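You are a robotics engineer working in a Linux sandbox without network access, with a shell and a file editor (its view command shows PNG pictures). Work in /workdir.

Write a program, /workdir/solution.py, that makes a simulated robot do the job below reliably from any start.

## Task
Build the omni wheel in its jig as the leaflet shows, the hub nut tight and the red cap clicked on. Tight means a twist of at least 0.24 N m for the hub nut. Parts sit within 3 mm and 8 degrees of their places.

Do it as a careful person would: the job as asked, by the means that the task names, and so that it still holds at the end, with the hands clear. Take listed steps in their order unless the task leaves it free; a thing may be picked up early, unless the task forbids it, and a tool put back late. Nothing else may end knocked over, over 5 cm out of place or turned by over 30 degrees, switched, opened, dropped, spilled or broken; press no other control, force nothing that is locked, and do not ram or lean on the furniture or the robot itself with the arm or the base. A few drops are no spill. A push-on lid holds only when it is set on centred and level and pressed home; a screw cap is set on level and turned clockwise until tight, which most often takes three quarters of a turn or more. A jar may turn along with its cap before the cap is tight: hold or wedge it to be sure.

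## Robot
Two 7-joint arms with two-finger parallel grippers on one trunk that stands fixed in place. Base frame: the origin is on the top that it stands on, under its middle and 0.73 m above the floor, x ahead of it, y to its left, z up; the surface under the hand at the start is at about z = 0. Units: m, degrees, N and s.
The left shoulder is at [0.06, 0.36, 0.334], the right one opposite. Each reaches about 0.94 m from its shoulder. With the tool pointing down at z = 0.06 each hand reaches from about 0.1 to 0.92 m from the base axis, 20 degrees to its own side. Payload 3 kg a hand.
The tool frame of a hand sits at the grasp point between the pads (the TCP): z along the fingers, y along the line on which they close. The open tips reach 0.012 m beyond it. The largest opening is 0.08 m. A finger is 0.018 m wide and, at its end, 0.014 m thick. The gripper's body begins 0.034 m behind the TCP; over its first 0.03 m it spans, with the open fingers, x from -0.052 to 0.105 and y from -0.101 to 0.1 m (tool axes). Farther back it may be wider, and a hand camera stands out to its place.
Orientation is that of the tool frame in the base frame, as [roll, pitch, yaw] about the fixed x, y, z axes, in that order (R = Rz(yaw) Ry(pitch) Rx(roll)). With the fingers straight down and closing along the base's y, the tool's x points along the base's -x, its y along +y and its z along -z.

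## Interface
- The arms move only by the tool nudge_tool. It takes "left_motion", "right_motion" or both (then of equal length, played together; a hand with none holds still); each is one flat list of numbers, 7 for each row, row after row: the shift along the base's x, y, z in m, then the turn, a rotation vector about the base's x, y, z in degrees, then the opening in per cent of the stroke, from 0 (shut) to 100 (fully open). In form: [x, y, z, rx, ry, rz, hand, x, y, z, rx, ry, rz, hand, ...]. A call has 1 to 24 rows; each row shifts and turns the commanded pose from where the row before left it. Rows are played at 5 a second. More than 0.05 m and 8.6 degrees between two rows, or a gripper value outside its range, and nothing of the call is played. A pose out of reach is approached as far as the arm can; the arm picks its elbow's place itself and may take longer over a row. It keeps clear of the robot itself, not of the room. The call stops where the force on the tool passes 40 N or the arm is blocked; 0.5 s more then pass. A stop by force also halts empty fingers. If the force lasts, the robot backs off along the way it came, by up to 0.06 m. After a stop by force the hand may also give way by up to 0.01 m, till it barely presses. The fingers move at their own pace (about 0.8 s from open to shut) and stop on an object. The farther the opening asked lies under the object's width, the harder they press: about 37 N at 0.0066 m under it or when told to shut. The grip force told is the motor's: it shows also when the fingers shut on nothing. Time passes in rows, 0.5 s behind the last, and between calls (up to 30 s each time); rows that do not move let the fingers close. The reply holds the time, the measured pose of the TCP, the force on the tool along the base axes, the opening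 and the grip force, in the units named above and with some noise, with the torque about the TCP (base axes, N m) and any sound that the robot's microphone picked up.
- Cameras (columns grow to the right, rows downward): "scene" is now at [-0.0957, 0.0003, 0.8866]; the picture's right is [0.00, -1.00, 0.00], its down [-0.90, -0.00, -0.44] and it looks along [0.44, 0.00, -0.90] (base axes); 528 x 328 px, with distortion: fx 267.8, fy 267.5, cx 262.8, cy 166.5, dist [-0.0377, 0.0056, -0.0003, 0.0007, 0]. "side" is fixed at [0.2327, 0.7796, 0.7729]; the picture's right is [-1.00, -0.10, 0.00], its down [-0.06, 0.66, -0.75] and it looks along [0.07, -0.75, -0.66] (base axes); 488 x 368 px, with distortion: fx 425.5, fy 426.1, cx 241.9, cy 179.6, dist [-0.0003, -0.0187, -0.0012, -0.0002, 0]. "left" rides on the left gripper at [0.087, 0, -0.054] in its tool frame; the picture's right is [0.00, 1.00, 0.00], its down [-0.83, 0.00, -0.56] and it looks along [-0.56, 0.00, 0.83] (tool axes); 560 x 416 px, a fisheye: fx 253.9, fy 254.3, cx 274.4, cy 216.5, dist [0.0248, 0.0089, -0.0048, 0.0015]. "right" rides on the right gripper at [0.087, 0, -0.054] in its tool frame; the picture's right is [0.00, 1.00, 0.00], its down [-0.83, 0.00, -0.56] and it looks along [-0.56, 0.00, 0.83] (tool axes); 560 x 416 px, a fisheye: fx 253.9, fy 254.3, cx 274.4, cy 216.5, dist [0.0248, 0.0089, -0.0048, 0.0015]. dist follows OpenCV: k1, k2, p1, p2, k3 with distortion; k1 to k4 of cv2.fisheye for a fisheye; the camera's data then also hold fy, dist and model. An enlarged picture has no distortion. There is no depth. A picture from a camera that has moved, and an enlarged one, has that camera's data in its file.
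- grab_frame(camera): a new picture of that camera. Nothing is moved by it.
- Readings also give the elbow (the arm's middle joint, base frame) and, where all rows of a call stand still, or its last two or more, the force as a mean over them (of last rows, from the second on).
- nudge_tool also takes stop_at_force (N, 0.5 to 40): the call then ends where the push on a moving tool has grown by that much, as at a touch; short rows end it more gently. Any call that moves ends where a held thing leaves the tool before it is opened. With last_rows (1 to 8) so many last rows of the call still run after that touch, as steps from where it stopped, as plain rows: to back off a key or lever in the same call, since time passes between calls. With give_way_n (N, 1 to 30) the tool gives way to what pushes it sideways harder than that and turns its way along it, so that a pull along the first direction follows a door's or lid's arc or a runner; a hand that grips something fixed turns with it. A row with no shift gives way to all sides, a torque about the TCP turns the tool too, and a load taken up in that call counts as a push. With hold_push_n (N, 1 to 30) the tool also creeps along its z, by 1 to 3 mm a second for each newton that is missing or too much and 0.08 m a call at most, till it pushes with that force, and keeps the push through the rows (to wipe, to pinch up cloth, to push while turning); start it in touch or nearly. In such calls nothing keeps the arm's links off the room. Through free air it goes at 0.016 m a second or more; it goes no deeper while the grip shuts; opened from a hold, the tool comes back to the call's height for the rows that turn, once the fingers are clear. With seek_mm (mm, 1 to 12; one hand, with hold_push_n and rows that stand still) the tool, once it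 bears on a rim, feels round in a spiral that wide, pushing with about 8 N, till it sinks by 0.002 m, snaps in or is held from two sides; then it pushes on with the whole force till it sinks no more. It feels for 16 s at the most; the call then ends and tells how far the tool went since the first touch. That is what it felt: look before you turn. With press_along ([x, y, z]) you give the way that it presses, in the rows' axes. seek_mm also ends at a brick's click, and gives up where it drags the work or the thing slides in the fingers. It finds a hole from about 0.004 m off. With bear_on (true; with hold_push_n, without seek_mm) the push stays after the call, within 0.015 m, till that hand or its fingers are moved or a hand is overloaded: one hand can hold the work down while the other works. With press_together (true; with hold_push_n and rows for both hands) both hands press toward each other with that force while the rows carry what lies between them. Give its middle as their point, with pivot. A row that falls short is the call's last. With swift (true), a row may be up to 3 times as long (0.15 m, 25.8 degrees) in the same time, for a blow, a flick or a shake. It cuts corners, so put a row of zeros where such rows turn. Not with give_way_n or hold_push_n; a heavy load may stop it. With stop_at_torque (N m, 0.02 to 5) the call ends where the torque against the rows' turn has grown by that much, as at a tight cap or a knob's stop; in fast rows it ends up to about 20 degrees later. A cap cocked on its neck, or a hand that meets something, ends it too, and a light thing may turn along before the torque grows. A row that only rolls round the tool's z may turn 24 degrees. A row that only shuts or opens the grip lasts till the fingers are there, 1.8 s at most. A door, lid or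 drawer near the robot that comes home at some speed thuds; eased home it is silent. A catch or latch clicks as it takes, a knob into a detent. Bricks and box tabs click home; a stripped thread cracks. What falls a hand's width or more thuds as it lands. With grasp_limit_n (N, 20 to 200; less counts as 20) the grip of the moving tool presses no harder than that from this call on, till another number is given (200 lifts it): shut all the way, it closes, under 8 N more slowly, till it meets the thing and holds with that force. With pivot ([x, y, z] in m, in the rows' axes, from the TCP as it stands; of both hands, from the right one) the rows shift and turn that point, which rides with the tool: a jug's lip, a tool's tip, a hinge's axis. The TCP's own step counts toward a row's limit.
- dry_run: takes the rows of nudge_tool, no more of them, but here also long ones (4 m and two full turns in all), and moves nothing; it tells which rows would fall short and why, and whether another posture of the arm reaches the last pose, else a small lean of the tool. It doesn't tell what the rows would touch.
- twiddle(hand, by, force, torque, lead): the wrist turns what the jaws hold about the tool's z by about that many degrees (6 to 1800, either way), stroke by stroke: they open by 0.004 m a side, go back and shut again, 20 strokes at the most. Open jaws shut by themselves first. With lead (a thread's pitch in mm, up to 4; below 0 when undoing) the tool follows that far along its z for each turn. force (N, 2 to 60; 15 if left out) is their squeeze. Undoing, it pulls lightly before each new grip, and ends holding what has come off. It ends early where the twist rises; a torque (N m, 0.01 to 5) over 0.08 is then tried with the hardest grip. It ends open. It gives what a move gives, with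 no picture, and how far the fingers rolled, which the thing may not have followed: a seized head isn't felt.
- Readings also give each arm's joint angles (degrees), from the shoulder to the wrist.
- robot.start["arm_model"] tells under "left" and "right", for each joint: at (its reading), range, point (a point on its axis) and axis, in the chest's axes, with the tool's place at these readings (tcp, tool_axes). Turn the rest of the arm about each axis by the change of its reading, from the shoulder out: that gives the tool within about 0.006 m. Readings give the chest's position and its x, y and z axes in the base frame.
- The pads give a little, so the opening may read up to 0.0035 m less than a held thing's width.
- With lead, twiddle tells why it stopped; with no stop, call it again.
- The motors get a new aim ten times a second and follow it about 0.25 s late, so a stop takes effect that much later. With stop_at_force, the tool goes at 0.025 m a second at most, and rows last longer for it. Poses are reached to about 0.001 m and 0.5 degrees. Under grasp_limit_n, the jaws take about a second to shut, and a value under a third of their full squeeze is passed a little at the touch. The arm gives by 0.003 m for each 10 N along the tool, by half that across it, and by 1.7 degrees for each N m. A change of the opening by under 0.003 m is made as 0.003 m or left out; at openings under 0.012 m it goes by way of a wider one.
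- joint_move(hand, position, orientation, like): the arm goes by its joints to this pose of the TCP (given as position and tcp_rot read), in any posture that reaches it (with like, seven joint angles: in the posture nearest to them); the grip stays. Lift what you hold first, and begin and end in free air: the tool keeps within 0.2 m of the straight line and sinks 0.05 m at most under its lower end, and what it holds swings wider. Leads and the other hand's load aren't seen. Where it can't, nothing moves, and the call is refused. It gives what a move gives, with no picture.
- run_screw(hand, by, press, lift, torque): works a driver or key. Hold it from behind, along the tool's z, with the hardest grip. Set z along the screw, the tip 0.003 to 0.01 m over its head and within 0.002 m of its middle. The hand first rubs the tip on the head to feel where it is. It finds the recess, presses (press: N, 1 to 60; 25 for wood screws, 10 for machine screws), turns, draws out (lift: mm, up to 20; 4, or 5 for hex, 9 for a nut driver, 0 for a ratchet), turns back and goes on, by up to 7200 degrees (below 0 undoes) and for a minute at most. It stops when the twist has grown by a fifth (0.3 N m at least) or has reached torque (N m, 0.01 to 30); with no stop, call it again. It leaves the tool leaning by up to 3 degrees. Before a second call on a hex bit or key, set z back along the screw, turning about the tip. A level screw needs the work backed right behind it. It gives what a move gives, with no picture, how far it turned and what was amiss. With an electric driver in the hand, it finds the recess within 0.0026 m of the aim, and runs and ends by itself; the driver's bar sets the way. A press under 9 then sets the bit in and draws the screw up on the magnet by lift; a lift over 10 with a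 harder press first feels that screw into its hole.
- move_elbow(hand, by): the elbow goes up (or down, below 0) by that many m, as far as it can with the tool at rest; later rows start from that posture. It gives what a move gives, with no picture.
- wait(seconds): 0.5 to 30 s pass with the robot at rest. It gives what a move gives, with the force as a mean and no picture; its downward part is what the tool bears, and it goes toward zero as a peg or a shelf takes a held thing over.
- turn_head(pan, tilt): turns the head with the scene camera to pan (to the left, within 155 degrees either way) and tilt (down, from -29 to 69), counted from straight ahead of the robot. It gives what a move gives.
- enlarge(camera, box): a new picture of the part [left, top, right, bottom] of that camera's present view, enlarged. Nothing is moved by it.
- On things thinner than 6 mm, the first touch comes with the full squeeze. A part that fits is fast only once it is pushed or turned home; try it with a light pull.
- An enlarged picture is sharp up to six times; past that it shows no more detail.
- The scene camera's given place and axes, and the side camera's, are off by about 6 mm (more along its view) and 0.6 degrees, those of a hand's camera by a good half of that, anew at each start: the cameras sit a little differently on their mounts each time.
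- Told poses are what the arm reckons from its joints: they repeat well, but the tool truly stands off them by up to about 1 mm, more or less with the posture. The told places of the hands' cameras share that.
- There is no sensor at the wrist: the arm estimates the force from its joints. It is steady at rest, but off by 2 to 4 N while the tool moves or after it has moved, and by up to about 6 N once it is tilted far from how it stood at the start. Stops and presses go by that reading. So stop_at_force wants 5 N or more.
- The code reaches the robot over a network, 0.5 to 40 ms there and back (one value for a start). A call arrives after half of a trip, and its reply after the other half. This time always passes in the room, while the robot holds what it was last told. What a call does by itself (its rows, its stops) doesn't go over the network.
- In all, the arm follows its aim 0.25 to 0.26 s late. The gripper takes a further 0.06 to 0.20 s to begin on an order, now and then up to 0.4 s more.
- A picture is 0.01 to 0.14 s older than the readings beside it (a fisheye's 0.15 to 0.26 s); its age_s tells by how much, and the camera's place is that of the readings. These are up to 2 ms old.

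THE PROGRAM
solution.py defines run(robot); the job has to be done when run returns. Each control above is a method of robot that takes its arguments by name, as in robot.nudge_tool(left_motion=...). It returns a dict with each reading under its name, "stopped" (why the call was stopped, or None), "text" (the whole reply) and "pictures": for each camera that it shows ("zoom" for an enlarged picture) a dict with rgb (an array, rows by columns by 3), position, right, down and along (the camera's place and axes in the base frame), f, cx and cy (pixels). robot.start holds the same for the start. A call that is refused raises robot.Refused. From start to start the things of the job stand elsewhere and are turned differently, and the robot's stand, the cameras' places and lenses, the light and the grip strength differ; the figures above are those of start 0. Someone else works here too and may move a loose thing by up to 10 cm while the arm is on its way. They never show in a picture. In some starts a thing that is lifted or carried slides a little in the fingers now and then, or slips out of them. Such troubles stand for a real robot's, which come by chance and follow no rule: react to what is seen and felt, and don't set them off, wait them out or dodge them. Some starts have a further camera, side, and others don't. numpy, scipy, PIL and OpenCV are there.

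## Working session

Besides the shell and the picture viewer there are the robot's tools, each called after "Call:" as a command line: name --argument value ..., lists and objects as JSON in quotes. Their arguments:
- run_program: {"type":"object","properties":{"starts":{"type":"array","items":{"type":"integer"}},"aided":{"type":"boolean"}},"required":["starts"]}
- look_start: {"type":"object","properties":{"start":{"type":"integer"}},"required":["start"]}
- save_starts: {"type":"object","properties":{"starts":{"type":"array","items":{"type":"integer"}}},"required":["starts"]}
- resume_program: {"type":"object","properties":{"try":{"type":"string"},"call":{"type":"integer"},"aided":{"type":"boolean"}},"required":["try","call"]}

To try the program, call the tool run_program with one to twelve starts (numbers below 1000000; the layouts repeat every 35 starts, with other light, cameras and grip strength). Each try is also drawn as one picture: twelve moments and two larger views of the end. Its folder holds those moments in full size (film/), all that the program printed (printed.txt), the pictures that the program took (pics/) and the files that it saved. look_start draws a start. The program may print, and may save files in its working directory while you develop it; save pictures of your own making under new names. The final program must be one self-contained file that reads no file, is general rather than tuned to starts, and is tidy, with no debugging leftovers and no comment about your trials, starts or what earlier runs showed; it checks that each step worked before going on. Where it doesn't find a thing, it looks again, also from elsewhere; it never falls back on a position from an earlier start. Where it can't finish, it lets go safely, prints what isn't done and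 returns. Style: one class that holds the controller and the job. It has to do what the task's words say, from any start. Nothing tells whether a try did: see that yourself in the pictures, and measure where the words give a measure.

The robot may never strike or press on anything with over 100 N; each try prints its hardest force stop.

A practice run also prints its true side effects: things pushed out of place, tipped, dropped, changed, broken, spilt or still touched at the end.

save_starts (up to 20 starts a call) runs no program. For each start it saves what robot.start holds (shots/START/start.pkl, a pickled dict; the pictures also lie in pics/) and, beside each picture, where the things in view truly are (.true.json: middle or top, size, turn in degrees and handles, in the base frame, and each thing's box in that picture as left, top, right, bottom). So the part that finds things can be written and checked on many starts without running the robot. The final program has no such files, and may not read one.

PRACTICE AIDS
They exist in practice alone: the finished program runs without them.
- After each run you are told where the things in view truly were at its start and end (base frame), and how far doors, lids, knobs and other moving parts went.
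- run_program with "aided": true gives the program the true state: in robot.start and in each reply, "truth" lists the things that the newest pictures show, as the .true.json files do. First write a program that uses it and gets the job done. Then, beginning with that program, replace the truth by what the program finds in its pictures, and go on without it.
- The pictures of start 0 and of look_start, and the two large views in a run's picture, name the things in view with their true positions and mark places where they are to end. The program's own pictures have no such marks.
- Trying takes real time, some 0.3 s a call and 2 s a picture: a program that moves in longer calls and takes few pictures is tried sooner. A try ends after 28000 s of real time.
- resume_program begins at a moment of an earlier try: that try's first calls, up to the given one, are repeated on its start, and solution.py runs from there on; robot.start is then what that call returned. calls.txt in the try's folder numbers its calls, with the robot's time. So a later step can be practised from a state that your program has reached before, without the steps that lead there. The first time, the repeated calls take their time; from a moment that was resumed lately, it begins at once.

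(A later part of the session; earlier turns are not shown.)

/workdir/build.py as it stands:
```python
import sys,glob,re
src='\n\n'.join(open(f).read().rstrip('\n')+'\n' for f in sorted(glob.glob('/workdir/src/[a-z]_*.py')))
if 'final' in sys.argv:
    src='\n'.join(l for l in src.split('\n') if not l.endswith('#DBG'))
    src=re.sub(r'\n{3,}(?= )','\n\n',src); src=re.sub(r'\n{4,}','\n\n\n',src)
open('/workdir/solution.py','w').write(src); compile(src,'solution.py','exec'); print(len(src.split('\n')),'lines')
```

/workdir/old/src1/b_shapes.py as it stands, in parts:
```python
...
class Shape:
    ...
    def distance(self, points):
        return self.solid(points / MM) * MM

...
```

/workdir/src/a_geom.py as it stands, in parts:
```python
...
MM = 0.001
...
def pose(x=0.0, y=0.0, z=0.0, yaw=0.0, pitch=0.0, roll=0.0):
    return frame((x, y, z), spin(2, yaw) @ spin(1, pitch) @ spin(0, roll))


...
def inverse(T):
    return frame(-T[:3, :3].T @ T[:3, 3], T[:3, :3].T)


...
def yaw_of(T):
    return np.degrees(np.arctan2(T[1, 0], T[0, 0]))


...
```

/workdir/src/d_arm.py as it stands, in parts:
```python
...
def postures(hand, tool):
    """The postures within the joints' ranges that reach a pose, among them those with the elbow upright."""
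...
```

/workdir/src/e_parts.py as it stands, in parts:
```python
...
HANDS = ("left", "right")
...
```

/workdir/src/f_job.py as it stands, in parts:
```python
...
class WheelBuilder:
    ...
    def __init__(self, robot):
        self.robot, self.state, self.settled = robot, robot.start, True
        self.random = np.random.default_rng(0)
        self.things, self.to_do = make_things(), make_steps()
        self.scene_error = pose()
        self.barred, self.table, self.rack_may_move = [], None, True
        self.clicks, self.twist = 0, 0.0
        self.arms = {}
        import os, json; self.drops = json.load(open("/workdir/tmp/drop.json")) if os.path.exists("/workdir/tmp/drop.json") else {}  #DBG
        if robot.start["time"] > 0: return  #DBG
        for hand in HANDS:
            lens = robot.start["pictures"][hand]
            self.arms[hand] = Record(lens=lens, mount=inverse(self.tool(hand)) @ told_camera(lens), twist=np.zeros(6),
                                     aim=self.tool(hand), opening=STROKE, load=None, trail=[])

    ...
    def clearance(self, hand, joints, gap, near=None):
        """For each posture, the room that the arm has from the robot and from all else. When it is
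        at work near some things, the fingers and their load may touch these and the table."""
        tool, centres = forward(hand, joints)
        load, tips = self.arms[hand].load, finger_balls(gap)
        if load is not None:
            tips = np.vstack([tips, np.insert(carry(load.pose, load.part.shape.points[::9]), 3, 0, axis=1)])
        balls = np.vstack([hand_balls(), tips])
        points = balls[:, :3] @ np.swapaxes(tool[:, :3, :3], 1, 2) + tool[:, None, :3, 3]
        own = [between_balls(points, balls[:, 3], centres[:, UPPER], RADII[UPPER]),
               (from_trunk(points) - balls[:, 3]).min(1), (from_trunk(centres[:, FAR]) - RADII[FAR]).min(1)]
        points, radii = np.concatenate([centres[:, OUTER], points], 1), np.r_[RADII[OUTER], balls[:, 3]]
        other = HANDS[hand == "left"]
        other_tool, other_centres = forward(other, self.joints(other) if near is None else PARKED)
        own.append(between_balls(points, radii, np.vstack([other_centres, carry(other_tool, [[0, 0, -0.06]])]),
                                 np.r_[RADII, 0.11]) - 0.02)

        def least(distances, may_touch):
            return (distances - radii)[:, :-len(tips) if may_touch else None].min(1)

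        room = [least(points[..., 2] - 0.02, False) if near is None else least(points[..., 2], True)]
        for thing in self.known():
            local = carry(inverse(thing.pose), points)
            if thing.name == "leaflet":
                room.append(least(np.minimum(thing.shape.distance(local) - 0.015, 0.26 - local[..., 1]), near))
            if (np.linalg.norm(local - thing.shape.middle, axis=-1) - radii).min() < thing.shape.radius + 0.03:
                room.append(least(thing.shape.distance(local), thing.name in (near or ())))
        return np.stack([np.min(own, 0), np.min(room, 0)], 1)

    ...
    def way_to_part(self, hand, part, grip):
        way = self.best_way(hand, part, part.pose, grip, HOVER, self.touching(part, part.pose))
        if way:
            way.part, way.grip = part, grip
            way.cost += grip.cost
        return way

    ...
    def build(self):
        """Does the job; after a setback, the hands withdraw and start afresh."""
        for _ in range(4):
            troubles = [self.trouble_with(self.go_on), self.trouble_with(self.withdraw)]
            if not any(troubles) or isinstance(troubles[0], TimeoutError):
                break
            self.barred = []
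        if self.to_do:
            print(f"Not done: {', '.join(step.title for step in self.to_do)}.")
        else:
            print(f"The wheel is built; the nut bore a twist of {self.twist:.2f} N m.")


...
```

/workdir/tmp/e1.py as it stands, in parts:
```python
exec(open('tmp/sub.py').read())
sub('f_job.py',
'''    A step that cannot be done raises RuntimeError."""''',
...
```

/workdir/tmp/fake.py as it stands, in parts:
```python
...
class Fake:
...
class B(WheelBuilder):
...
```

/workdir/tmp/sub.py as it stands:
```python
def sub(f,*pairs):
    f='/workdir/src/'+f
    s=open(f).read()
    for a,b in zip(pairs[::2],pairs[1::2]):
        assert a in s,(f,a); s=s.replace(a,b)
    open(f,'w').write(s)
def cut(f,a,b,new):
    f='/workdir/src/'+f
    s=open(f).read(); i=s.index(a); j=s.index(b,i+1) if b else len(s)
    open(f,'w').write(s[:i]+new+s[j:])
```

```bash
cd /workdir && cat > tmp/c1.py <<'EOF'
import sys; sys.argv=['x']
__name__='m'
exec(open('/workdir/tmp/fake.py').read())
for lay,n,p in ((33,'nut',pose(.459,.002)),(11,'cap',pose(.517,.021))):
    F=Fake(lay); L=F.P['leaflet']; print(n,'in leaflet frame',(inverse(L)@p)[:3,3].round(3),'leaflet',L[:2,3].round(3),round(yaw_of(L)),'jig',F.P['jig'][:2,3].round(3),'rack',F.P['rack'][:2,3].round(3),round(yaw_of(F.P['rack'])))
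    b=B(F); b.ev=[]
    for m in ('leaflet','jig','rack'): b.things[m].pose=F.P[m]
    b.things['hub'].pose=F.P['jig']@pose(z=.008)
    b.things['yellow cover'].pose=F.P['jig']@pose(z=.0695)
    b.things['blue cover'].pose=F.P['jig']@pose(z=.0335)
    part=b.things[n]; part.pose=p
    for h in HANDS:
        for g in part.grips+part.movers:
            best=max(((b.clearance(h,C,g.opening,[n])[:,1].max(),y) for y in range(0,360,15) for C in [postures(h,p@pose(yaw=y)@g.pose)] if len(C)),default=None)
            print(h,g.cost*20,round(g.width*1e3),best and (round(best[0]*1e3,1),best[1]), b.way_to_part(h,part,g) is not None)
EOF
OMP_NUM_THREADS=1 python3 tmp/c1.py | paste - - | cut -c1-250
```

```text
nut in leaflet frame [ 0.034 -0.123 -0.   ] leaflet [0.584 0.031] -93 jig [ 0.336 -0.004] rack [ 0.238 -0.182] -109	left 0.0 35 (np.float64(-10.8), 330) False
left 0.0 35 (np.float64(-10.8), 330) False	left 20.0 35 (np.float64(-3.1), 330) False
left 20.0 35 (np.float64(-6.1), 210) False	left 32.0 35 (np.float64(0.7), 195) True
left 45.0 35 (np.float64(-17.8), 165) False	left 56.0 35 (np.float64(-18.6), 225) False
left 64.0 35 (np.float64(-26.0), 225) False	left 56.0 16 (np.float64(-26.0), 165) False
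left 64.0 16 (np.float64(-18.0), 225) False	right 0.0 35 (np.float64(-10.8), 330) False
right 0.0 35 (np.float64(-10.8), 330) False	right 20.0 35 (np.float64(-3.1), 330) False
right 20.0 35 (np.float64(-6.1), 210) False	right 32.0 35 (np.float64(0.7), 195) True
right 45.0 35 (np.float64(-17.8), 165) False	right 56.0 35 (np.float64(-18.6), 135) False
right 64.0 35 (np.float64(-20.5), 135) False	right 56.0 16 (np.float64(-26.0), 165) False
right 64.0 16 (np.float64(-18.0), 135) False	cap in leaflet frame [ 0.242 -0.029  0.   ] leaflet [0.559 0.261] -93 jig [0.342 0.208] rack [ 0.352 -0.029] -94
left 0.0 26 (np.float64(-33.2), 45) False	left 0.0 26 (np.float64(-33.2), 45) False
left 20.0 26 (np.float64(-15.5), 90) False	left 20.0 26 (np.float64(-29.7), 285) False
left 32.0 26 (np.float64(-23.7), 300) False	left 45.0 26 (np.float64(-16.9), 210) False
left 56.0 26 (np.float64(-1.1), 270) False	left 64.0 26 (np.float64(-3.2), 255) False
right 0.0 26 (np.float64(-33.2), 45) False	right 0.0 26 (np.float64(-33.2), 45) False
right 20.0 26 (np.float64(-15.5), 90) False	right 20.0 26 (np.float64(-29.7), 285) False
right 32.0 26 (np.float64(-23.7), 300) False	right 45.0 26 (np.float64(-16.9), 210) False
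right 56.0 26 (np.float64(-1.1), 270) False	right 64.0 26 (np.float64(-3.2), 240) False
```

```bash
cd /workdir && python3 - <<'EOF'
exec(open('tmp/sub.py').read())
sub('f_job.py',
'''        self.clicks, self.twist = 0, 0.0
''','''        self.clicks, self.twist, self.leaflet_berth = 0, 0.0, 15 * MM
''',
'''                room.append(least(np.minimum(thing.shape.distance(local) - 0.015, 0.26 - local[..., 1]), near))
''','''                berth = thing.shape.distance(local) - self.leaflet_berth
                room.append(least(np.minimum(berth, 0.26 - local[..., 1]), near))
''',
'''            self.barred = []
        if self.to_do:''','''            self.barred, self.leaflet_berth = [], 0.7 * self.leaflet_berth
        if self.to_do:''',
'''        """Does the job; after a setback, the hands withdraw and start afresh."""''',
'''        """Does the job; after a setback, the hands withdraw and start afresh, a little less shy of the leaflet."""''')
EOF
python3 build.py; OMP_NUM_THREADS=1 timeout 400 python3 tmp/fake.py 418 431 2>&1 | cut -c1-200
```

```text
1765 lines
   FAILED no hand reaches the nut {'nut': ([0.459, 0.002], -177)}
   FAILED no hand reaches the nut {'nut': ([0.459, 0.002], -177)}
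418 385s cpu52 Setback: no hand reaches the nut.
Setback: no hand reaches the nut.
The whe  [('p', 'yellow carrier', 'r', 7.1), ('s', 'yellow carrier', '', 0.5), ('p', 'nut', 'r', 7.8), ('s', 'nut', '', 0.3)] []
   FAILED no hand reaches the cap {'cap': ([0.517, 0.021], 76)}
431 426s cpu40 Setback: no hand reaches the cap.
The wheel is built; the nut bore a twist  [('p', 'blue carrier', 'l', 7.7), ('s', 'blue carrier', '', 0.7), ('p', 'yellow carrier', 'l', 7.7), ('s', 'yellow carrier', '', 0.8), ('p', 'yellow cover', '
```

Call:
run_program --starts '[247,248,249,251,253,256,257,261,262,267,275,279]'

```text
start 247: the program ran to its end; ended at 835 s after 583 calls; force stops 0; side effects: none; picture: runs/036_start247/film.png
truly, at the start (base frame, m): wheel hub middle [0.741, -0.075, 0.046], turned -75.0 degrees; roller carrier middle [0.194, -0.222, 0.008], turned -7.0 degrees; wheel roller middle [0.523, -0.099, 0.02], turned 4.0 degrees; wheel roller middle [0.575, -0.095, 0.02], turned 4.0 degrees; wheel roller middle [0.627, -0.092, 0.02], turned 4.0 degrees; wheel roller middle [0.679, -0.089, 0.02], turned 4.0 degrees; carrier cover middle [0.155, 0.005, 0.01], turned -173.0 degrees; roller carrier middle [0.011, -0.169, 0.008], turned 8.0 degrees; wheel roller middle [0.518, -0.023, 0.02], turned 4.0 degrees; wheel roller middle [0.57, -0.019, 0.02], turned 4.0 degrees; wheel roller middle [0.622, -0.016, 0.02], turned 4.0 degrees; wheel roller middle [0.674, -0.013, 0.02], turned 4.0 degrees; carrier cover middle [0.08, 0.164, 0.01], turned 18.0 degrees; hub nut middle [0.662, 0.103, 0.011], turned 17.0 degrees; hub cap middle [0.332, -0.195, 0.007], turned 176.0 degrees; wheel leaflet middle [0.422, 0.278, 0.133], turned -4.0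 degrees
truly, at the end (base frame, m): wheel hub middle [0.35, -0.02, 0.054], turned -90.0 degrees; roller carrier middle [0.35, -0.02, 0.026], turned 0.0 degrees; wheel roller middle [0.308, -0.02, 0.031], turned 180.0 degrees; wheel roller middle [0.35, 0.022, 0.031], turned 90.0 degrees; wheel roller middle [0.379, -0.049, 0.066], turned -45.0 degrees; wheel roller middle [0.32, 0.01, 0.066], turned -45.0 degrees; carrier cover middle [0.35, -0.02, 0.044], turned 180.0 degrees; roller carrier middle [0.35, -0.02, 0.062], turned 135.0 degrees; wheel roller middle [0.35, -0.063, 0.031], turned -90.0 degrees; wheel roller middle [0.392, -0.021, 0.031], turned 0.0 degrees; wheel roller middle [0.32, -0.049, 0.066], turned 45.0 degrees; wheel roller middle [0.379, 0.01, 0.066], turned 45.0 degrees; carrier cover middle [0.35, -0.02, 0.08], turned -45.0 degrees; hub nut middle [0.35, -0.02, 0.1], turned 5.0 degrees; hub cap middle [0.35, -0.02, 0.11], turned -170.0 degrees; second left window handle middle [0.041, 0.579, 0.447], turned to 0.0 degrees (shut 0.0, open 90.0)
truly, parts that move: second left window handle turns from 0 (shut) to 90 (open) degrees: 0 at the start, 0 to 0 on the way, 0 at the end
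The wheel is built; the nut bore a twist of 0.44 N m.

start 248: the program ran to its end; ended at 868 s after 585 calls; force stops 0; side effects: none; picture: runs/036_start248/film.png
truly, at the start (base frame, m): wheel hub middle [0.303, -0.471, 0.046], turned 101.0 degrees; roller carrier middle [0.196, -0.02, 0.008], turned -151.0 degrees; wheel roller middle [0.26, -0.23, 0.02], turned -93.0 degrees; wheel roller middle [0.257, -0.282, 0.02], turned -93.0 degrees; wheel roller middle [0.254, -0.334, 0.02], turned -93.0 degrees; wheel roller middle [0.251, -0.386, 0.02], turned -93.0 degrees; carrier cover middle [0.335, 0.052, 0.01], turned -1.0 degrees; roller carrier middle [0.158, 0.227, 0.008], turned -154.0 degrees; wheel roller middle [0.335, -0.234, 0.02], turned -93.0 degrees; wheel roller middle [0.332, -0.286, 0.02], turned -93.0 degrees; wheel roller middle [0.33, -0.338, 0.02], turned -93.0 degrees; wheel roller middle [0.327, -0.39, 0.02], turned -93.0 degrees; carrier cover middle [0.44, 0.208, 0.01], turned 127.0 degrees; hub nut middle [0.148, -0.24, 0.011], turned 6.0 degrees; hub cap middle [0.451, -0.394, 0.007], turned -10.0 degrees; wheel leaflet middle [0.626, -0.117, 0.133], turned -87.0 degrees
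truly, at the end (base frame, m): wheel hub middle [0.33, -0.1, 0.054], turned 179.0 degrees; roller carrier middle [0.33, -0.1, 0.026], turned 179.0 degrees; wheel roller middle [0.301, -0.07, 0.066], turned -46.0 degrees; wheel roller middle [0.372, -0.101, 0.031], turned -1.0 degrees; wheel roller middle [0.3, -0.129, 0.066], turned 44.0 degrees; wheel roller middle [0.36, -0.13, 0.066], turned -46.0 degrees; carrier cover middle [0.33, -0.1, 0.044], turned -1.0 degrees; roller carrier middle [0.33, -0.1, 0.062], turned 134.0 degrees; wheel roller middle [0.331, -0.059, 0.031], turned -91.0 degrees; wheel roller middle [0.289, -0.1, 0.031], turned 179.0 degrees; wheel roller middle [0.329, -0.142, 0.031], turned -91.0 degrees; wheel roller middle [0.36, -0.071, 0.066], turned -136.0 degrees; carrier cover middle [0.33, -0.1, 0.08], turned 134.0 degrees; hub nut middle [0.33, -0.1, 0.1], turned -17.0 degrees; hub cap middle [0.33, -0.1, 0.11], turned 36.0 degrees
The wheel is built; the nut bore a twist of 0.47 N m.

start 249: the program ran to its end; ended at 935 s after 639 calls; force stops 0; side effects: none; picture: runs/036_start249/film.png
truly, at the start (base frame, m): wheel hub middle [0.131, -0.245, 0.046], turned 166.0 degrees; roller carrier middle [0.182, 0.109, 0.008], turned -166.0 degrees; wheel roller middle [0.278, -0.305, 0.02], turned -103.0 degrees; wheel roller middle [0.266, -0.355, 0.02], turned -103.0 degrees; wheel roller middle [0.254, -0.406, 0.02], turned -103.0 degrees; wheel roller middle [0.242, -0.456, 0.02], turned -103.0 degrees; carrier cover middle [0.341, 0.06, 0.01], turned -168.0 degrees; roller carrier middle [0.217, 0.251, 0.008], turned 24.0 degrees; wheel roller middle [0.352, -0.322, 0.02], turned -103.0 degrees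; wheel roller middle [0.34, -0.373, 0.02], turned -103.0 degrees; wheel roller middle [0.328, -0.423, 0.02], turned -103.0 degrees; wheel roller middle [0.316, -0.474, 0.02], turned -103.0 degrees; carrier cover middle [0.376, 0.206, 0.01], turned 152.0 degrees; hub nut middle [0.16, -0.155, 0.011], turned -156.0 degrees; hub cap middle [0.415, -0.376, 0.007], turned -91.0 degrees; wheel leaflet middle [0.588, -0.151, 0.133], turned -86.0 degrees
truly, at the end (base frame, m): wheel hub middle [0.28, -0.15, 0.054], turned 179.0 degrees; roller carrier middle [0.28, -0.15, 0.026], turned 90.0 degrees; wheel roller middle [0.28, -0.192, 0.031], turned -90.0 degrees; wheel roller middle [0.28, -0.108, 0.031], turned -90.0 degrees; wheel roller middle [0.309, -0.18, 0.066], turned 135.0 degrees; wheel roller middle [0.25, -0.18, 0.066], turned 44.0 degrees; carrier cover middle [0.28, -0.15, 0.044], turned 180.0 degrees; roller carrier middle [0.28, -0.15, 0.062], turned -45.0 degrees; wheel roller middle [0.238, -0.15, 0.031], turned 180.0 degrees; wheel roller middle [0.322, -0.15, 0.031], turned 0.0 degrees; wheel roller middle [0.31, -0.121, 0.066], turned -135.0 degrees; wheel roller middle [0.25, -0.121, 0.066], turned 135.0 degrees; carrier cover middle [0.28, -0.15, 0.08], turned 135.0 degrees; hub nut middle [0.28, -0.15, 0.1], turned -165.0 degrees; hub cap middle [0.28, -0.15, 0.11], turned -90.0 degrees
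truly, parts that move: second left window handle turns from 0 (shut) to 90 (open) degrees: 0 at the start, 0 to 0 on the way, 0 at the end
The wheel is built; the nut bore a twist of 0.52 N m.

start 251: the program ran to its end; ended at 889 s after 606 calls; force stops 0; side effects: none; picture: runs/036_start251/film.png
truly, at the start (base frame, m): wheel hub middle [0.112, -0.231, 0.046], turned -14.0 degrees; roller carrier middle [0.233, 0.09, 0.008], turned 83.0 degrees; wheel roller middle [0.297, -0.215, 0.02], turned -91.0 degrees; wheel roller middle [0.296, -0.267, 0.02], turned -91.0 degrees; wheel roller middle [0.295, -0.319, 0.02], turned -91.0 degrees; wheel roller middle [0.293, -0.371, 0.02], turned -91.0 degrees; carrier cover middle [0.387, 0.03, 0.01], turned -89.0 degrees; roller carrier middle [0.259, 0.241, 0.008], turned 87.0 degrees; wheel roller middle [0.373, -0.217, 0.02], turned -91.0 degrees; wheel roller middle [0.372, -0.269, 0.02], turned -91.0 degrees; wheel roller middle [0.371, -0.321, 0.02], turned -91.0 degrees; wheel roller middle [0.369, -0.373, 0.02], turned -91.0 degrees; carrier cover middle [0.457, 0.3, 0.01], turned 12.0 degrees; hub nut middle [0.186, -0.349, 0.011], turned -88.0 degrees; hub cap middle [0.438, -0.412, 0.007], turned -4.0 degrees; wheel leaflet middle [0.578, -0.111, 0.133], turned -90.0 degrees
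truly, at the end (base frame, m): wheel hub middle [0.33, -0.1, 0.054], turned -1.0 degrees; roller carrier middle [0.33, -0.1, 0.026], turned 89.0 degrees; wheel roller middle [0.358, -0.131, 0.066], turned -46.0 degrees; wheel roller middle [0.329, -0.141, 0.031], turned -91.0 degrees; wheel roller middle [0.36, -0.071, 0.066], turned -136.0 degrees; wheel roller middle [0.3, -0.129, 0.066], turned -136.0 degrees; carrier cover middle [0.33, -0.1, 0.044], turned -91.0 degrees; roller carrier middle [0.33, -0.1, 0.062], turned 44.0 degrees; wheel roller middle [0.331, -0.058, 0.031], turned -91.0 degrees; wheel roller middle [0.288, -0.099, 0.031], turned 179.0 degrees; wheel roller middle [0.371, -0.1, 0.031], turned -1.0 degrees; wheel roller middle [0.301, -0.07, 0.066], turned -46.0 degrees; carrier cover middle [0.33, -0.1, 0.08], turned -46.0 degrees; hub nut middle [0.33, -0.1, 0.1], turned 6.0 degrees; hub cap middle [0.33, -0.1, 0.11], turned 55.0 degrees
truly, parts that move: second left window handle turns from 0 (shut) to 90 (open) degrees: 0 at the start, 0 to 0 on the way, 0 at the end
The wheel is built; the nut bore a twist of 0.43 N m.

start 253: the program ran to its end; ended at 848 s after 645 calls; force stops 0; side effects: none; picture: runs/036_start253/film.png
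truly, at the start (base frame, m): wheel hub middle [0.138, -0.053, 0.046], turned 13.0 degrees; roller carrier middle [0.186, 0.097, 0.008], turned -174.0 degrees; wheel roller middle [0.275, -0.177, 0.02], turned -113.0 degrees; wheel roller middle [0.255, -0.225, 0.02], turned -113.0 degrees; wheel roller middle [0.235, -0.273, 0.02], turned -113.0 degrees; wheel roller middle [0.214, -0.32, 0.02], turned -113.0 degrees; carrier cover middle [0.374, 0.092, 0.01], turned 141.0 degrees; roller carrier middle [0.04, 0.17, 0.008], turned 24.0 degrees; wheel roller middle [0.345, -0.206, 0.02], turned -113.0 degrees; wheel roller middle [0.325, -0.254, 0.02], turned -113.0 degrees; wheel roller middle [0.304, -0.302, 0.02], turned -113.0 degrees; wheel roller middle [0.284, -0.35, 0.02], turned -113.0 degrees; carrier cover middle [0.27, 0.321, 0.01], turned -128.0 degrees; hub nut middle [0.433, -0.073, 0.011], turned -150.0 degrees; hub cap middle [0.274, -0.504, 0.007], turned -43.0 degrees; wheel leaflet middle [0.59, -0.039, 0.133], turned -90.0 degrees
truly, at the end (base frame, m): wheel hub middle [0.28, -0.05, 0.054], turned -1.0 degrees; roller carrier middle [0.28, -0.05, 0.026], turned 179.0 degrees; wheel roller middle [0.238, -0.05, 0.031], turned 179.0 degrees; wheel roller middle [0.321, -0.05, 0.031], turned -1.0 degrees; wheel roller middle [0.251, -0.08, 0.066], turned -135.0 degrees; wheel roller middle [0.31, -0.08, 0.066], turned 135.0 degrees; carrier cover middle [0.28, -0.05, 0.044], turned 89.0 degrees; roller carrier middle [0.28, -0.05, 0.062], turned 45.0 degrees; wheel roller middle [0.28, -0.008, 0.031], turned -91.0 degrees; wheel roller middle [0.279, -0.092, 0.031], turned -91.0 degrees; wheel roller middle [0.31, -0.021, 0.066], turned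 -135.0 degrees; wheel roller middle [0.251, -0.02, 0.066], turned -45.0 degrees; carrier cover middle [0.28, -0.05, 0.08], turned -135.0 degrees; hub nut middle [0.28, -0.05, 0.1], turned -158.0 degrees; hub cap middle [0.28, -0.05, 0.11], turned -103.0 degrees
The wheel is built; the nut bore a twist of 0.34 N m.

start 256: the program ran to its end; ended at 903 s after 579 calls; force stops 0; side effects: none; picture: runs/036_start256/film.png
truly, at the start (base frame, m): wheel hub middle [0.206, -0.063, 0.046], turned -22.0 degrees; roller carrier middle [0.118, 0.114, 0.008], turned -99.0 degrees; wheel roller middle [0.319, 0.051, 0.02], turned -94.0 degrees; wheel roller middle [0.315, -0.001, 0.02], turned -94.0 degrees; wheel roller middle [0.312, -0.053, 0.02], turned -94.0 degrees; wheel roller middle [0.308, -0.104, 0.02], turned -94.0 degrees; carrier cover middle [0.252, 0.329, 0.01], turned -40.0 degrees; roller carrier middle [0.13, 0.482, 0.008], turned 94.0 degrees; wheel roller middle [0.395, 0.046, 0.02], turned -94.0 degrees; wheel roller middle [0.391, -0.006, 0.02], turned -94.0 degrees; wheel roller middle [0.388, -0.058, 0.02], turned -94.0 degrees; wheel roller middle [0.384, -0.109, 0.02], turned -94.0 degrees; carrier cover middle [0.366, 0.589, 0.01], turned 104.0 degrees; hub nut middle [0.144, -0.2, 0.011], turned 7.0 degrees; hub cap middle [0.568, -0.009, 0.007], turned 76.0 degrees; wheel leaflet middle [0.559, 0.261, 0.133], turned -93.0 degrees
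truly, at the end (base frame, m): wheel hub middle [0.33, 0.2, 0.054], turned 0.0 degrees; roller carrier middle [0.33, 0.2, 0.026], turned -90.0 degrees; wheel roller middle [0.288, 0.2, 0.031], turned 0.0 degrees; wheel roller middle [0.372, 0.199, 0.031], turned 0.0 degrees; wheel roller middle [0.36, 0.23, 0.066], turned -135.0 degrees; wheel roller middle [0.301, 0.171, 0.066], turned -135.0 degrees; carrier cover middle [0.33, 0.2, 0.044], turned -91.0 degrees; roller carrier middle [0.33, 0.2, 0.062], turned 45.0 degrees; wheel roller middle [0.36, 0.17, 0.066], turned -46.0 degrees; wheel roller middle [0.33, 0.241, 0.031], turned -90.0 degrees; wheel roller middle [0.329, 0.158, 0.031], turned -90.0 degrees; wheel roller middle [0.3, 0.23, 0.066], turned -45.0 degrees; carrier cover middle [0.33, 0.2, 0.08], turned 45.0 degrees; hub nut middle [0.33, 0.2, 0.1], turned 30.0 degrees; hub cap middle [0.33, 0.2, 0.11], turned -132.0 degrees
truly, parts that move: second right window handle turns from 0 (shut) to 90 (open) degrees: 0 at the start, 0 to 0 on the way, 0 at the end
The wheel is built; the nut bore a twist of 0.54 N m.

start 257: the program ran to its end; ended at 1036 s after 703 calls; force stops 0; side effects: none; picture: runs/036_start257/film.png
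truly, at the start (base frame, m): wheel hub middle [0.395, 0.244, 0.046], turned -155.0 degrees; roller carrier middle [0.024, 0.497, 0.008], turned 66.0 degrees; wheel roller middle [0.122, 0.107, 0.02], turned -79.0 degrees; wheel roller middle [0.132, 0.056, 0.02], turned -79.0 degrees; wheel roller middle [0.142, 0.005, 0.02], turned -79.0 degrees; wheel roller middle [0.153, -0.046, 0.02], turned -79.0 degrees; carrier cover middle [0.314, 0.395, 0.01], turned -169.0 degrees; roller carrier middle [0.28, 0.569, 0.008], turned 87.0 degrees; wheel roller middle [0.197, 0.122, 0.02], turned -79.0 degrees; wheel roller middle [0.207, 0.071, 0.02], turned -79.0 degrees; wheel roller middle [0.217, 0.02, 0.02], turned -79.0 degrees; wheel roller middle [0.227, -0.031, 0.02], turned -79.0 degrees; carrier cover middle [0.443, 0.587, 0.01], turned -14.0 degrees; hub nut middle [0.292, -0.139, 0.011], turned 43.0 degrees; hub cap middle [0.399, -0.055, 0.007], turned 21.0 degrees; wheel leaflet middle [0.557, 0.268, 0.133], turned -93.0 degrees
truly, at the end (base frame, m): wheel hub middle [0.28, 0.25, 0.054], turned 179.0 degrees; roller carrier middle [0.28, 0.249, 0.026], turned -91.0 degrees; wheel roller middle [0.31, 0.279, 0.066], turned -136.0 degrees; wheel roller middle [0.251, 0.28, 0.066], turned 134.0 degrees; wheel roller middle [0.309, 0.22, 0.066], turned -46.0 degrees; wheel roller middle [0.25, 0.221, 0.066], turned -136.0 degrees; carrier cover middle [0.28, 0.25, 0.044], turned 179.0 degrees; roller carrier middle [0.28, 0.25, 0.062], turned 44.0 degrees; wheel roller middle [0.28, 0.291, 0.031], turned -91.0 degrees; wheel roller middle [0.238, 0.25, 0.031], turned -1.0 degrees; wheel roller middle [0.279, 0.208, 0.031], turned 89.0 degrees; wheel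 roller middle [0.321, 0.249, 0.031], turned 179.0 degrees; carrier cover middle [0.28, 0.25, 0.08], turned 44.0 degrees; hub nut middle [0.28, 0.25, 0.1], turned 44.0 degrees; hub cap middle [0.28, 0.25, 0.11], turned 51.0 degrees
The wheel is built; the nut bore a twist of 0.50 N m.

start 261: the program ran to its end; ended at 832 s after 577 calls; force stops 0; side effects: none; picture: runs/036_start261/film.png
truly, at the start (base frame, m): wheel hub middle [0.456, -0.263, 0.046], turned 80.0 degrees; roller carrier middle [0.138, -0.061, 0.008], turned 33.0 degrees; wheel roller middle [0.257, -0.247, 0.02], turned -90.0 degrees; wheel roller middle [0.257, -0.299, 0.02], turned -90.0 degrees; wheel roller middle [0.257, -0.351, 0.02], turned -90.0 degrees; wheel roller middle [0.257, -0.403, 0.02], turned -90.0 degrees; carrier cover middle [0.412, 0.096, 0.01], turned 28.0 degrees; roller carrier middle [0.214, 0.118, 0.008], turned -129.0 degrees; wheel roller middle [0.333, -0.247, 0.02], turned -90.0 degrees; wheel roller middle [0.333, -0.299, 0.02], turned -90.0 degrees; wheel roller middle [0.333, -0.351, 0.02], turned -90.0 degrees; wheel roller middle [0.333, -0.403, 0.02], turned -90.0 degrees; carrier cover middle [0.611, 0.16, 0.01], turned -130.0 degrees; hub nut middle [0.181, -0.207, 0.011], turned -44.0 degrees; hub cap middle [0.441, -0.195, 0.007], turned 96.0 degrees; wheel leaflet middle [0.622, -0.17, 0.133], turned -91.0 degrees
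truly, at the end (base frame, m): wheel hub middle [0.33, -0.1, 0.054], turned 90.0 degrees; roller carrier middle [0.33, -0.1, 0.026], turned 90.0 degrees; wheel roller middle [0.331, -0.142, 0.031], turned -90.0 degrees; wheel roller middle [0.331, -0.059, 0.031], turned -90.0 degrees; wheel roller middle [0.36, -0.13, 0.066], turned -45.0 degrees; wheel roller middle [0.301, -0.131, 0.066], turned 45.0 degrees; carrier cover middle [0.33, -0.1, 0.044], turned 0.0 degrees; roller carrier middle [0.33, -0.1, 0.062], turned -135.0 degrees; wheel roller middle [0.289, -0.101, 0.031], turned 180.0 degrees; wheel roller middle [0.372, -0.101, 0.031], turned 0.0 degrees; wheel roller middle [0.36, -0.071, 0.066], turned -135.0 degrees; wheel roller middle [0.299, -0.071, 0.066], turned 135.0 degrees; carrier cover middle [0.33, -0.1, 0.08], turned -135.0 degrees; hub nut middle [0.33, -0.1, 0.1], turned -52.0 degrees; hub cap middle [0.33, -0.1, 0.11], turned 97.0 degrees
truly, parts that move: second left window handle turns from 0 (shut) to 90 (open) degrees: 0 at the start, 0 to 0 on the way, 0 at the end
The wheel is built; the nut bore a twist of 0.47 N m.

start 262: the program ran to its end; ended at 821 s after 570 calls; force stops 0; side effects: none; picture: runs/036_start262/film.png
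truly, at the start (base frame, m): wheel hub middle [0.146, -0.257, 0.046], turned -34.0 degrees; roller carrier middle [0.142, 0.091, 0.008], turned 16.0 degrees; wheel roller middle [0.264, -0.023, 0.02], turned -95.0 degrees; wheel roller middle [0.259, -0.075, 0.02], turned -95.0 degrees; wheel roller middle [0.255, -0.127, 0.02], turned -95.0 degrees; wheel roller middle [0.251, -0.179, 0.02], turned -95.0 degrees; carrier cover middle [0.395, 0.274, 0.01], turned 169.0 degrees; roller carrier middle [0.236, 0.294, 0.008], turned -3.0 degrees; wheel roller middle [0.339, -0.029, 0.02], turned -95.0 degrees; wheel roller middle [0.335, -0.081, 0.02], turned -95.0 degrees; wheel roller middle [0.331, -0.133, 0.02], turned -95.0 degrees; wheel roller middle [0.327, -0.185, 0.02], turned -95.0 degrees; carrier cover middle [0.371, 0.46, 0.01], turned -28.0 degrees; hub nut middle [0.448, -0.093, 0.011], turned 105.0 degrees; hub cap middle [0.172, -0.083, 0.007], turned 73.0 degrees; wheel leaflet middle [0.62, 0.041, 0.133], turned -98.0 degrees
truly, at the end (base frame, m): wheel hub middle [0.33, 0.1, 0.054], turned -91.0 degrees; roller carrier middle [0.33, 0.1, 0.026], turned -1.0 degrees; wheel roller middle [0.372, 0.099, 0.031], turned -1.0 degrees; wheel roller middle [0.301, 0.13, 0.066], turned -46.0 degrees; wheel roller middle [0.359, 0.07, 0.066], turned -46.0 degrees; wheel roller middle [0.36, 0.129, 0.066], turned -136.0 degrees; carrier cover middle [0.33, 0.1, 0.044], turned 179.0 degrees; roller carrier middle [0.33, 0.1, 0.062], turned -46.0 degrees; wheel roller middle [0.331, 0.142, 0.031], turned -91.0 degrees; wheel roller middle [0.289, 0.101, 0.031], turned -1.0 degrees; wheel roller middle [0.33, 0.059, 0.031], turned -91.0 degrees; wheel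 roller middle [0.299, 0.07, 0.066], turned -136.0 degrees; carrier cover middle [0.33, 0.1, 0.08], turned -46.0 degrees; hub nut middle [0.33, 0.1, 0.1], turned 80.0 degrees; hub cap middle [0.33, 0.1, 0.11], turned 102.0 degrees
The wheel is built; the nut bore a twist of 0.46 N m.

start 267: the program ran to its end; ended at 903 s after 604 calls; force stops 0; side effects: none; picture: runs/036_start267/film.png
truly, at the start (base frame, m): wheel hub middle [0.518, -0.457, 0.046], turned 128.0 degrees; roller carrier middle [0.11, -0.162, 0.008], turned -73.0 degrees; wheel roller middle [0.3, -0.28, 0.02], turned -80.0 degrees; wheel roller middle [0.308, -0.331, 0.02], turned -80.0 degrees; wheel roller middle [0.317, -0.383, 0.02], turned -80.0 degrees; wheel roller middle [0.325, -0.434, 0.02], turned -80.0 degrees; carrier cover middle [0.302, 0.063, 0.01], turned -86.0 degrees; roller carrier middle [0.126, 0.172, 0.008], turned 114.0 degrees; wheel roller middle [0.374, -0.268, 0.02], turned -80.0 degrees; wheel roller middle [0.383, -0.319, 0.02], turned -80.0 degrees; wheel roller middle [0.392, -0.37, 0.02], turned -80.0 degrees; wheel roller middle [0.4, -0.421, 0.02], turned -80.0 degrees; carrier cover middle [0.444, 0.19, 0.01], turned -67.0 degrees; hub nut middle [0.11, -0.485, 0.011], turned -72.0 degrees; hub cap middle [0.228, -0.407, 0.007], turned -141.0 degrees; wheel leaflet middle [0.612, -0.161, 0.133], turned -85.0 degrees
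truly, at the end (base frame, m): wheel hub middle [0.33, -0.15, 0.054], turned 179.0 degrees; roller carrier middle [0.33, -0.15, 0.026], turned -91.0 degrees; wheel roller middle [0.372, -0.151, 0.031], turned -1.0 degrees; wheel roller middle [0.3, -0.121, 0.066], turned -46.0 degrees; wheel roller middle [0.3, -0.179, 0.066], turned -136.0 degrees; wheel roller middle [0.359, -0.18, 0.066], turned 134.0 degrees; carrier cover middle [0.33, -0.15, 0.044], turned -91.0 degrees; roller carrier middle [0.33, -0.15, 0.062], turned 44.0 degrees; wheel roller middle [0.329, -0.192, 0.031], turned -91.0 degrees; wheel roller middle [0.289, -0.149, 0.031], turned 179.0 degrees; wheel roller middle [0.359, -0.121, 0.066], turned 44.0 degrees; wheel roller middle [0.331, -0.109, 0.031], turned 89.0 degrees; carrier cover middle [0.33, -0.15, 0.08], turned -136.0 degrees; hub nut middle [0.33, -0.15, 0.1], turned 82.0 degrees; hub cap middle [0.33, -0.15, 0.11], turned 174.0 degrees
truly, parts that move: second left window handle turns from 0 (shut) to 90 (open) degrees: 0 at the start, 0 to 0 on the way, 0 at the end
The wheel is built; the nut bore a twist of 0.46 N m.

start 275: the program ran to its end; ended at 792 s after 538 calls; force stops 0; side effects: none; picture: runs/036_start275/film.png
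truly, at the start (base frame, m): wheel hub middle [0.363, -0.063, 0.046], turned 94.0 degrees; roller carrier middle [0.059, 0.14, 0.008], turned 143.0 degrees; wheel roller middle [0.197, -0.115, 0.02], turned -83.0 degrees; wheel roller middle [0.203, -0.167, 0.02], turned -83.0 degrees; wheel roller middle [0.209, -0.218, 0.02], turned -83.0 degrees; wheel roller middle [0.215, -0.27, 0.02], turned -83.0 degrees; carrier cover middle [0.296, 0.242, 0.01], turned 115.0 degrees; roller carrier middle [0.282, 0.474, 0.008], turned 130.0 degrees; wheel roller middle [0.272, -0.106, 0.02], turned -83.0 degrees; wheel roller middle [0.278, -0.158, 0.02], turned -83.0 degrees; wheel roller middle [0.284, -0.209, 0.02], turned -83.0 degrees; wheel roller middle [0.29, -0.261, 0.02], turned -83.0 degrees; carrier cover middle [0.467, 0.378, 0.01], turned 123.0 degrees; hub nut middle [0.174, 0.133, 0.011], turned 96.0 degrees; hub cap middle [0.322, -0.35, 0.007], turned -117.0 degrees; wheel leaflet middle [0.567, -0.014, 0.133], turned -98.0 degrees
truly, at the end (base frame, m): wheel hub middle [0.28, 0.05, 0.054], turned 90.0 degrees; roller carrier middle [0.28, 0.05, 0.026], turned 91.0 degrees; wheel roller middle [0.321, 0.051, 0.031], turned 1.0 degrees; wheel roller middle [0.279, 0.092, 0.031], turned -89.0 degrees; wheel roller middle [0.25, 0.08, 0.066], turned -44.0 degrees; wheel roller middle [0.252, 0.02, 0.066], turned 46.0 degrees; carrier cover middle [0.28, 0.05, 0.044], turned 91.0 degrees; roller carrier middle [0.28, 0.05, 0.062], turned -134.0 degrees; wheel roller middle [0.238, 0.049, 0.031], turned 1.0 degrees; wheel roller middle [0.281, 0.008, 0.031], turned -89.0 degrees; wheel roller middle [0.311, 0.021, 0.066], turned -44.0 degrees; wheel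 roller middle [0.31, 0.08, 0.066], turned -134.0 degrees; carrier cover middle [0.28, 0.05, 0.08], turned 46.0 degrees; hub nut middle [0.28, 0.05, 0.1], turned 57.0 degrees; hub cap middle [0.28, 0.05, 0.11], turned -102.0 degrees
The wheel is built; the nut bore a twist of 0.46 N m.

start 279: the program ran to its end; ended at 822 s after 558 calls; force stops 0; side effects: none; picture: runs/036_start279/film.png
truly, at the start (base frame, m): wheel hub middle [0.45, 0.069, 0.046], turned 96.0 degrees; roller carrier middle [0.118, 0.143, 0.008], turned 94.0 degrees; wheel roller middle [0.211, -0.13, 0.02], turned -113.0 degrees; wheel roller middle [0.191, -0.178, 0.02], turned -113.0 degrees; wheel roller middle [0.17, -0.226, 0.02], turned -113.0 degrees; wheel roller middle [0.15, -0.274, 0.02], turned -113.0 degrees; carrier cover middle [0.402, 0.225, 0.01], turned -88.0 degrees; roller carrier middle [0.245, 0.354, 0.008], turned 124.0 degrees; wheel roller middle [0.281, -0.16, 0.02], turned -113.0 degrees; wheel roller middle [0.261, -0.208, 0.02], turned -113.0 degrees; wheel roller middle [0.24, -0.256, 0.02], turned -113.0 degrees; wheel roller middle [0.22, -0.304, 0.02], turned -113.0 degrees; carrier cover middle [0.413, 0.379, 0.01], turned -28.0 degrees; hub nut middle [0.209, 0.106, 0.011], turned 8.0 degrees; hub cap middle [0.357, -0.315, 0.007], turned 83.0 degrees; wheel leaflet middle [0.606, -0.04, 0.133], turned -91.0 degrees
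truly, at the end (base frame, m): wheel hub middle [0.33, 0.0, 0.054], turned 89.0 degrees; roller carrier middle [0.33, 0.0, 0.026], turned 89.0 degrees; wheel roller middle [0.331, 0.042, 0.031], turned -91.0 degrees; wheel roller middle [0.33, -0.042, 0.031], turned -91.0 degrees; wheel roller middle [0.359, -0.029, 0.066], turned 134.0 degrees; wheel roller middle [0.36, 0.029, 0.066], turned -135.0 degrees; carrier cover middle [0.33, 0.0, 0.044], turned -91.0 degrees; roller carrier middle [0.33, 0.0, 0.062], turned 44.0 degrees; wheel roller middle [0.372, -0.001, 0.031], turned -1.0 degrees; wheel roller middle [0.289, 0.001, 0.031], turned 179.0 degrees; wheel roller middle [0.301, 0.03, 0.066], turned -46.0 degrees; wheel roller middle [0.3, -0.029, 0.066], turned -136.0 degrees; carrier cover middle [0.33, 0.0, 0.08], turned -46.0 degrees; hub nut middle [0.33, 0.0, 0.1], turned -31.0 degrees; hub cap middle [0.33, 0.0, 0.11], turned 98.0 degrees
The wheel is built; the nut bore a twist of 0.45 N m.
```

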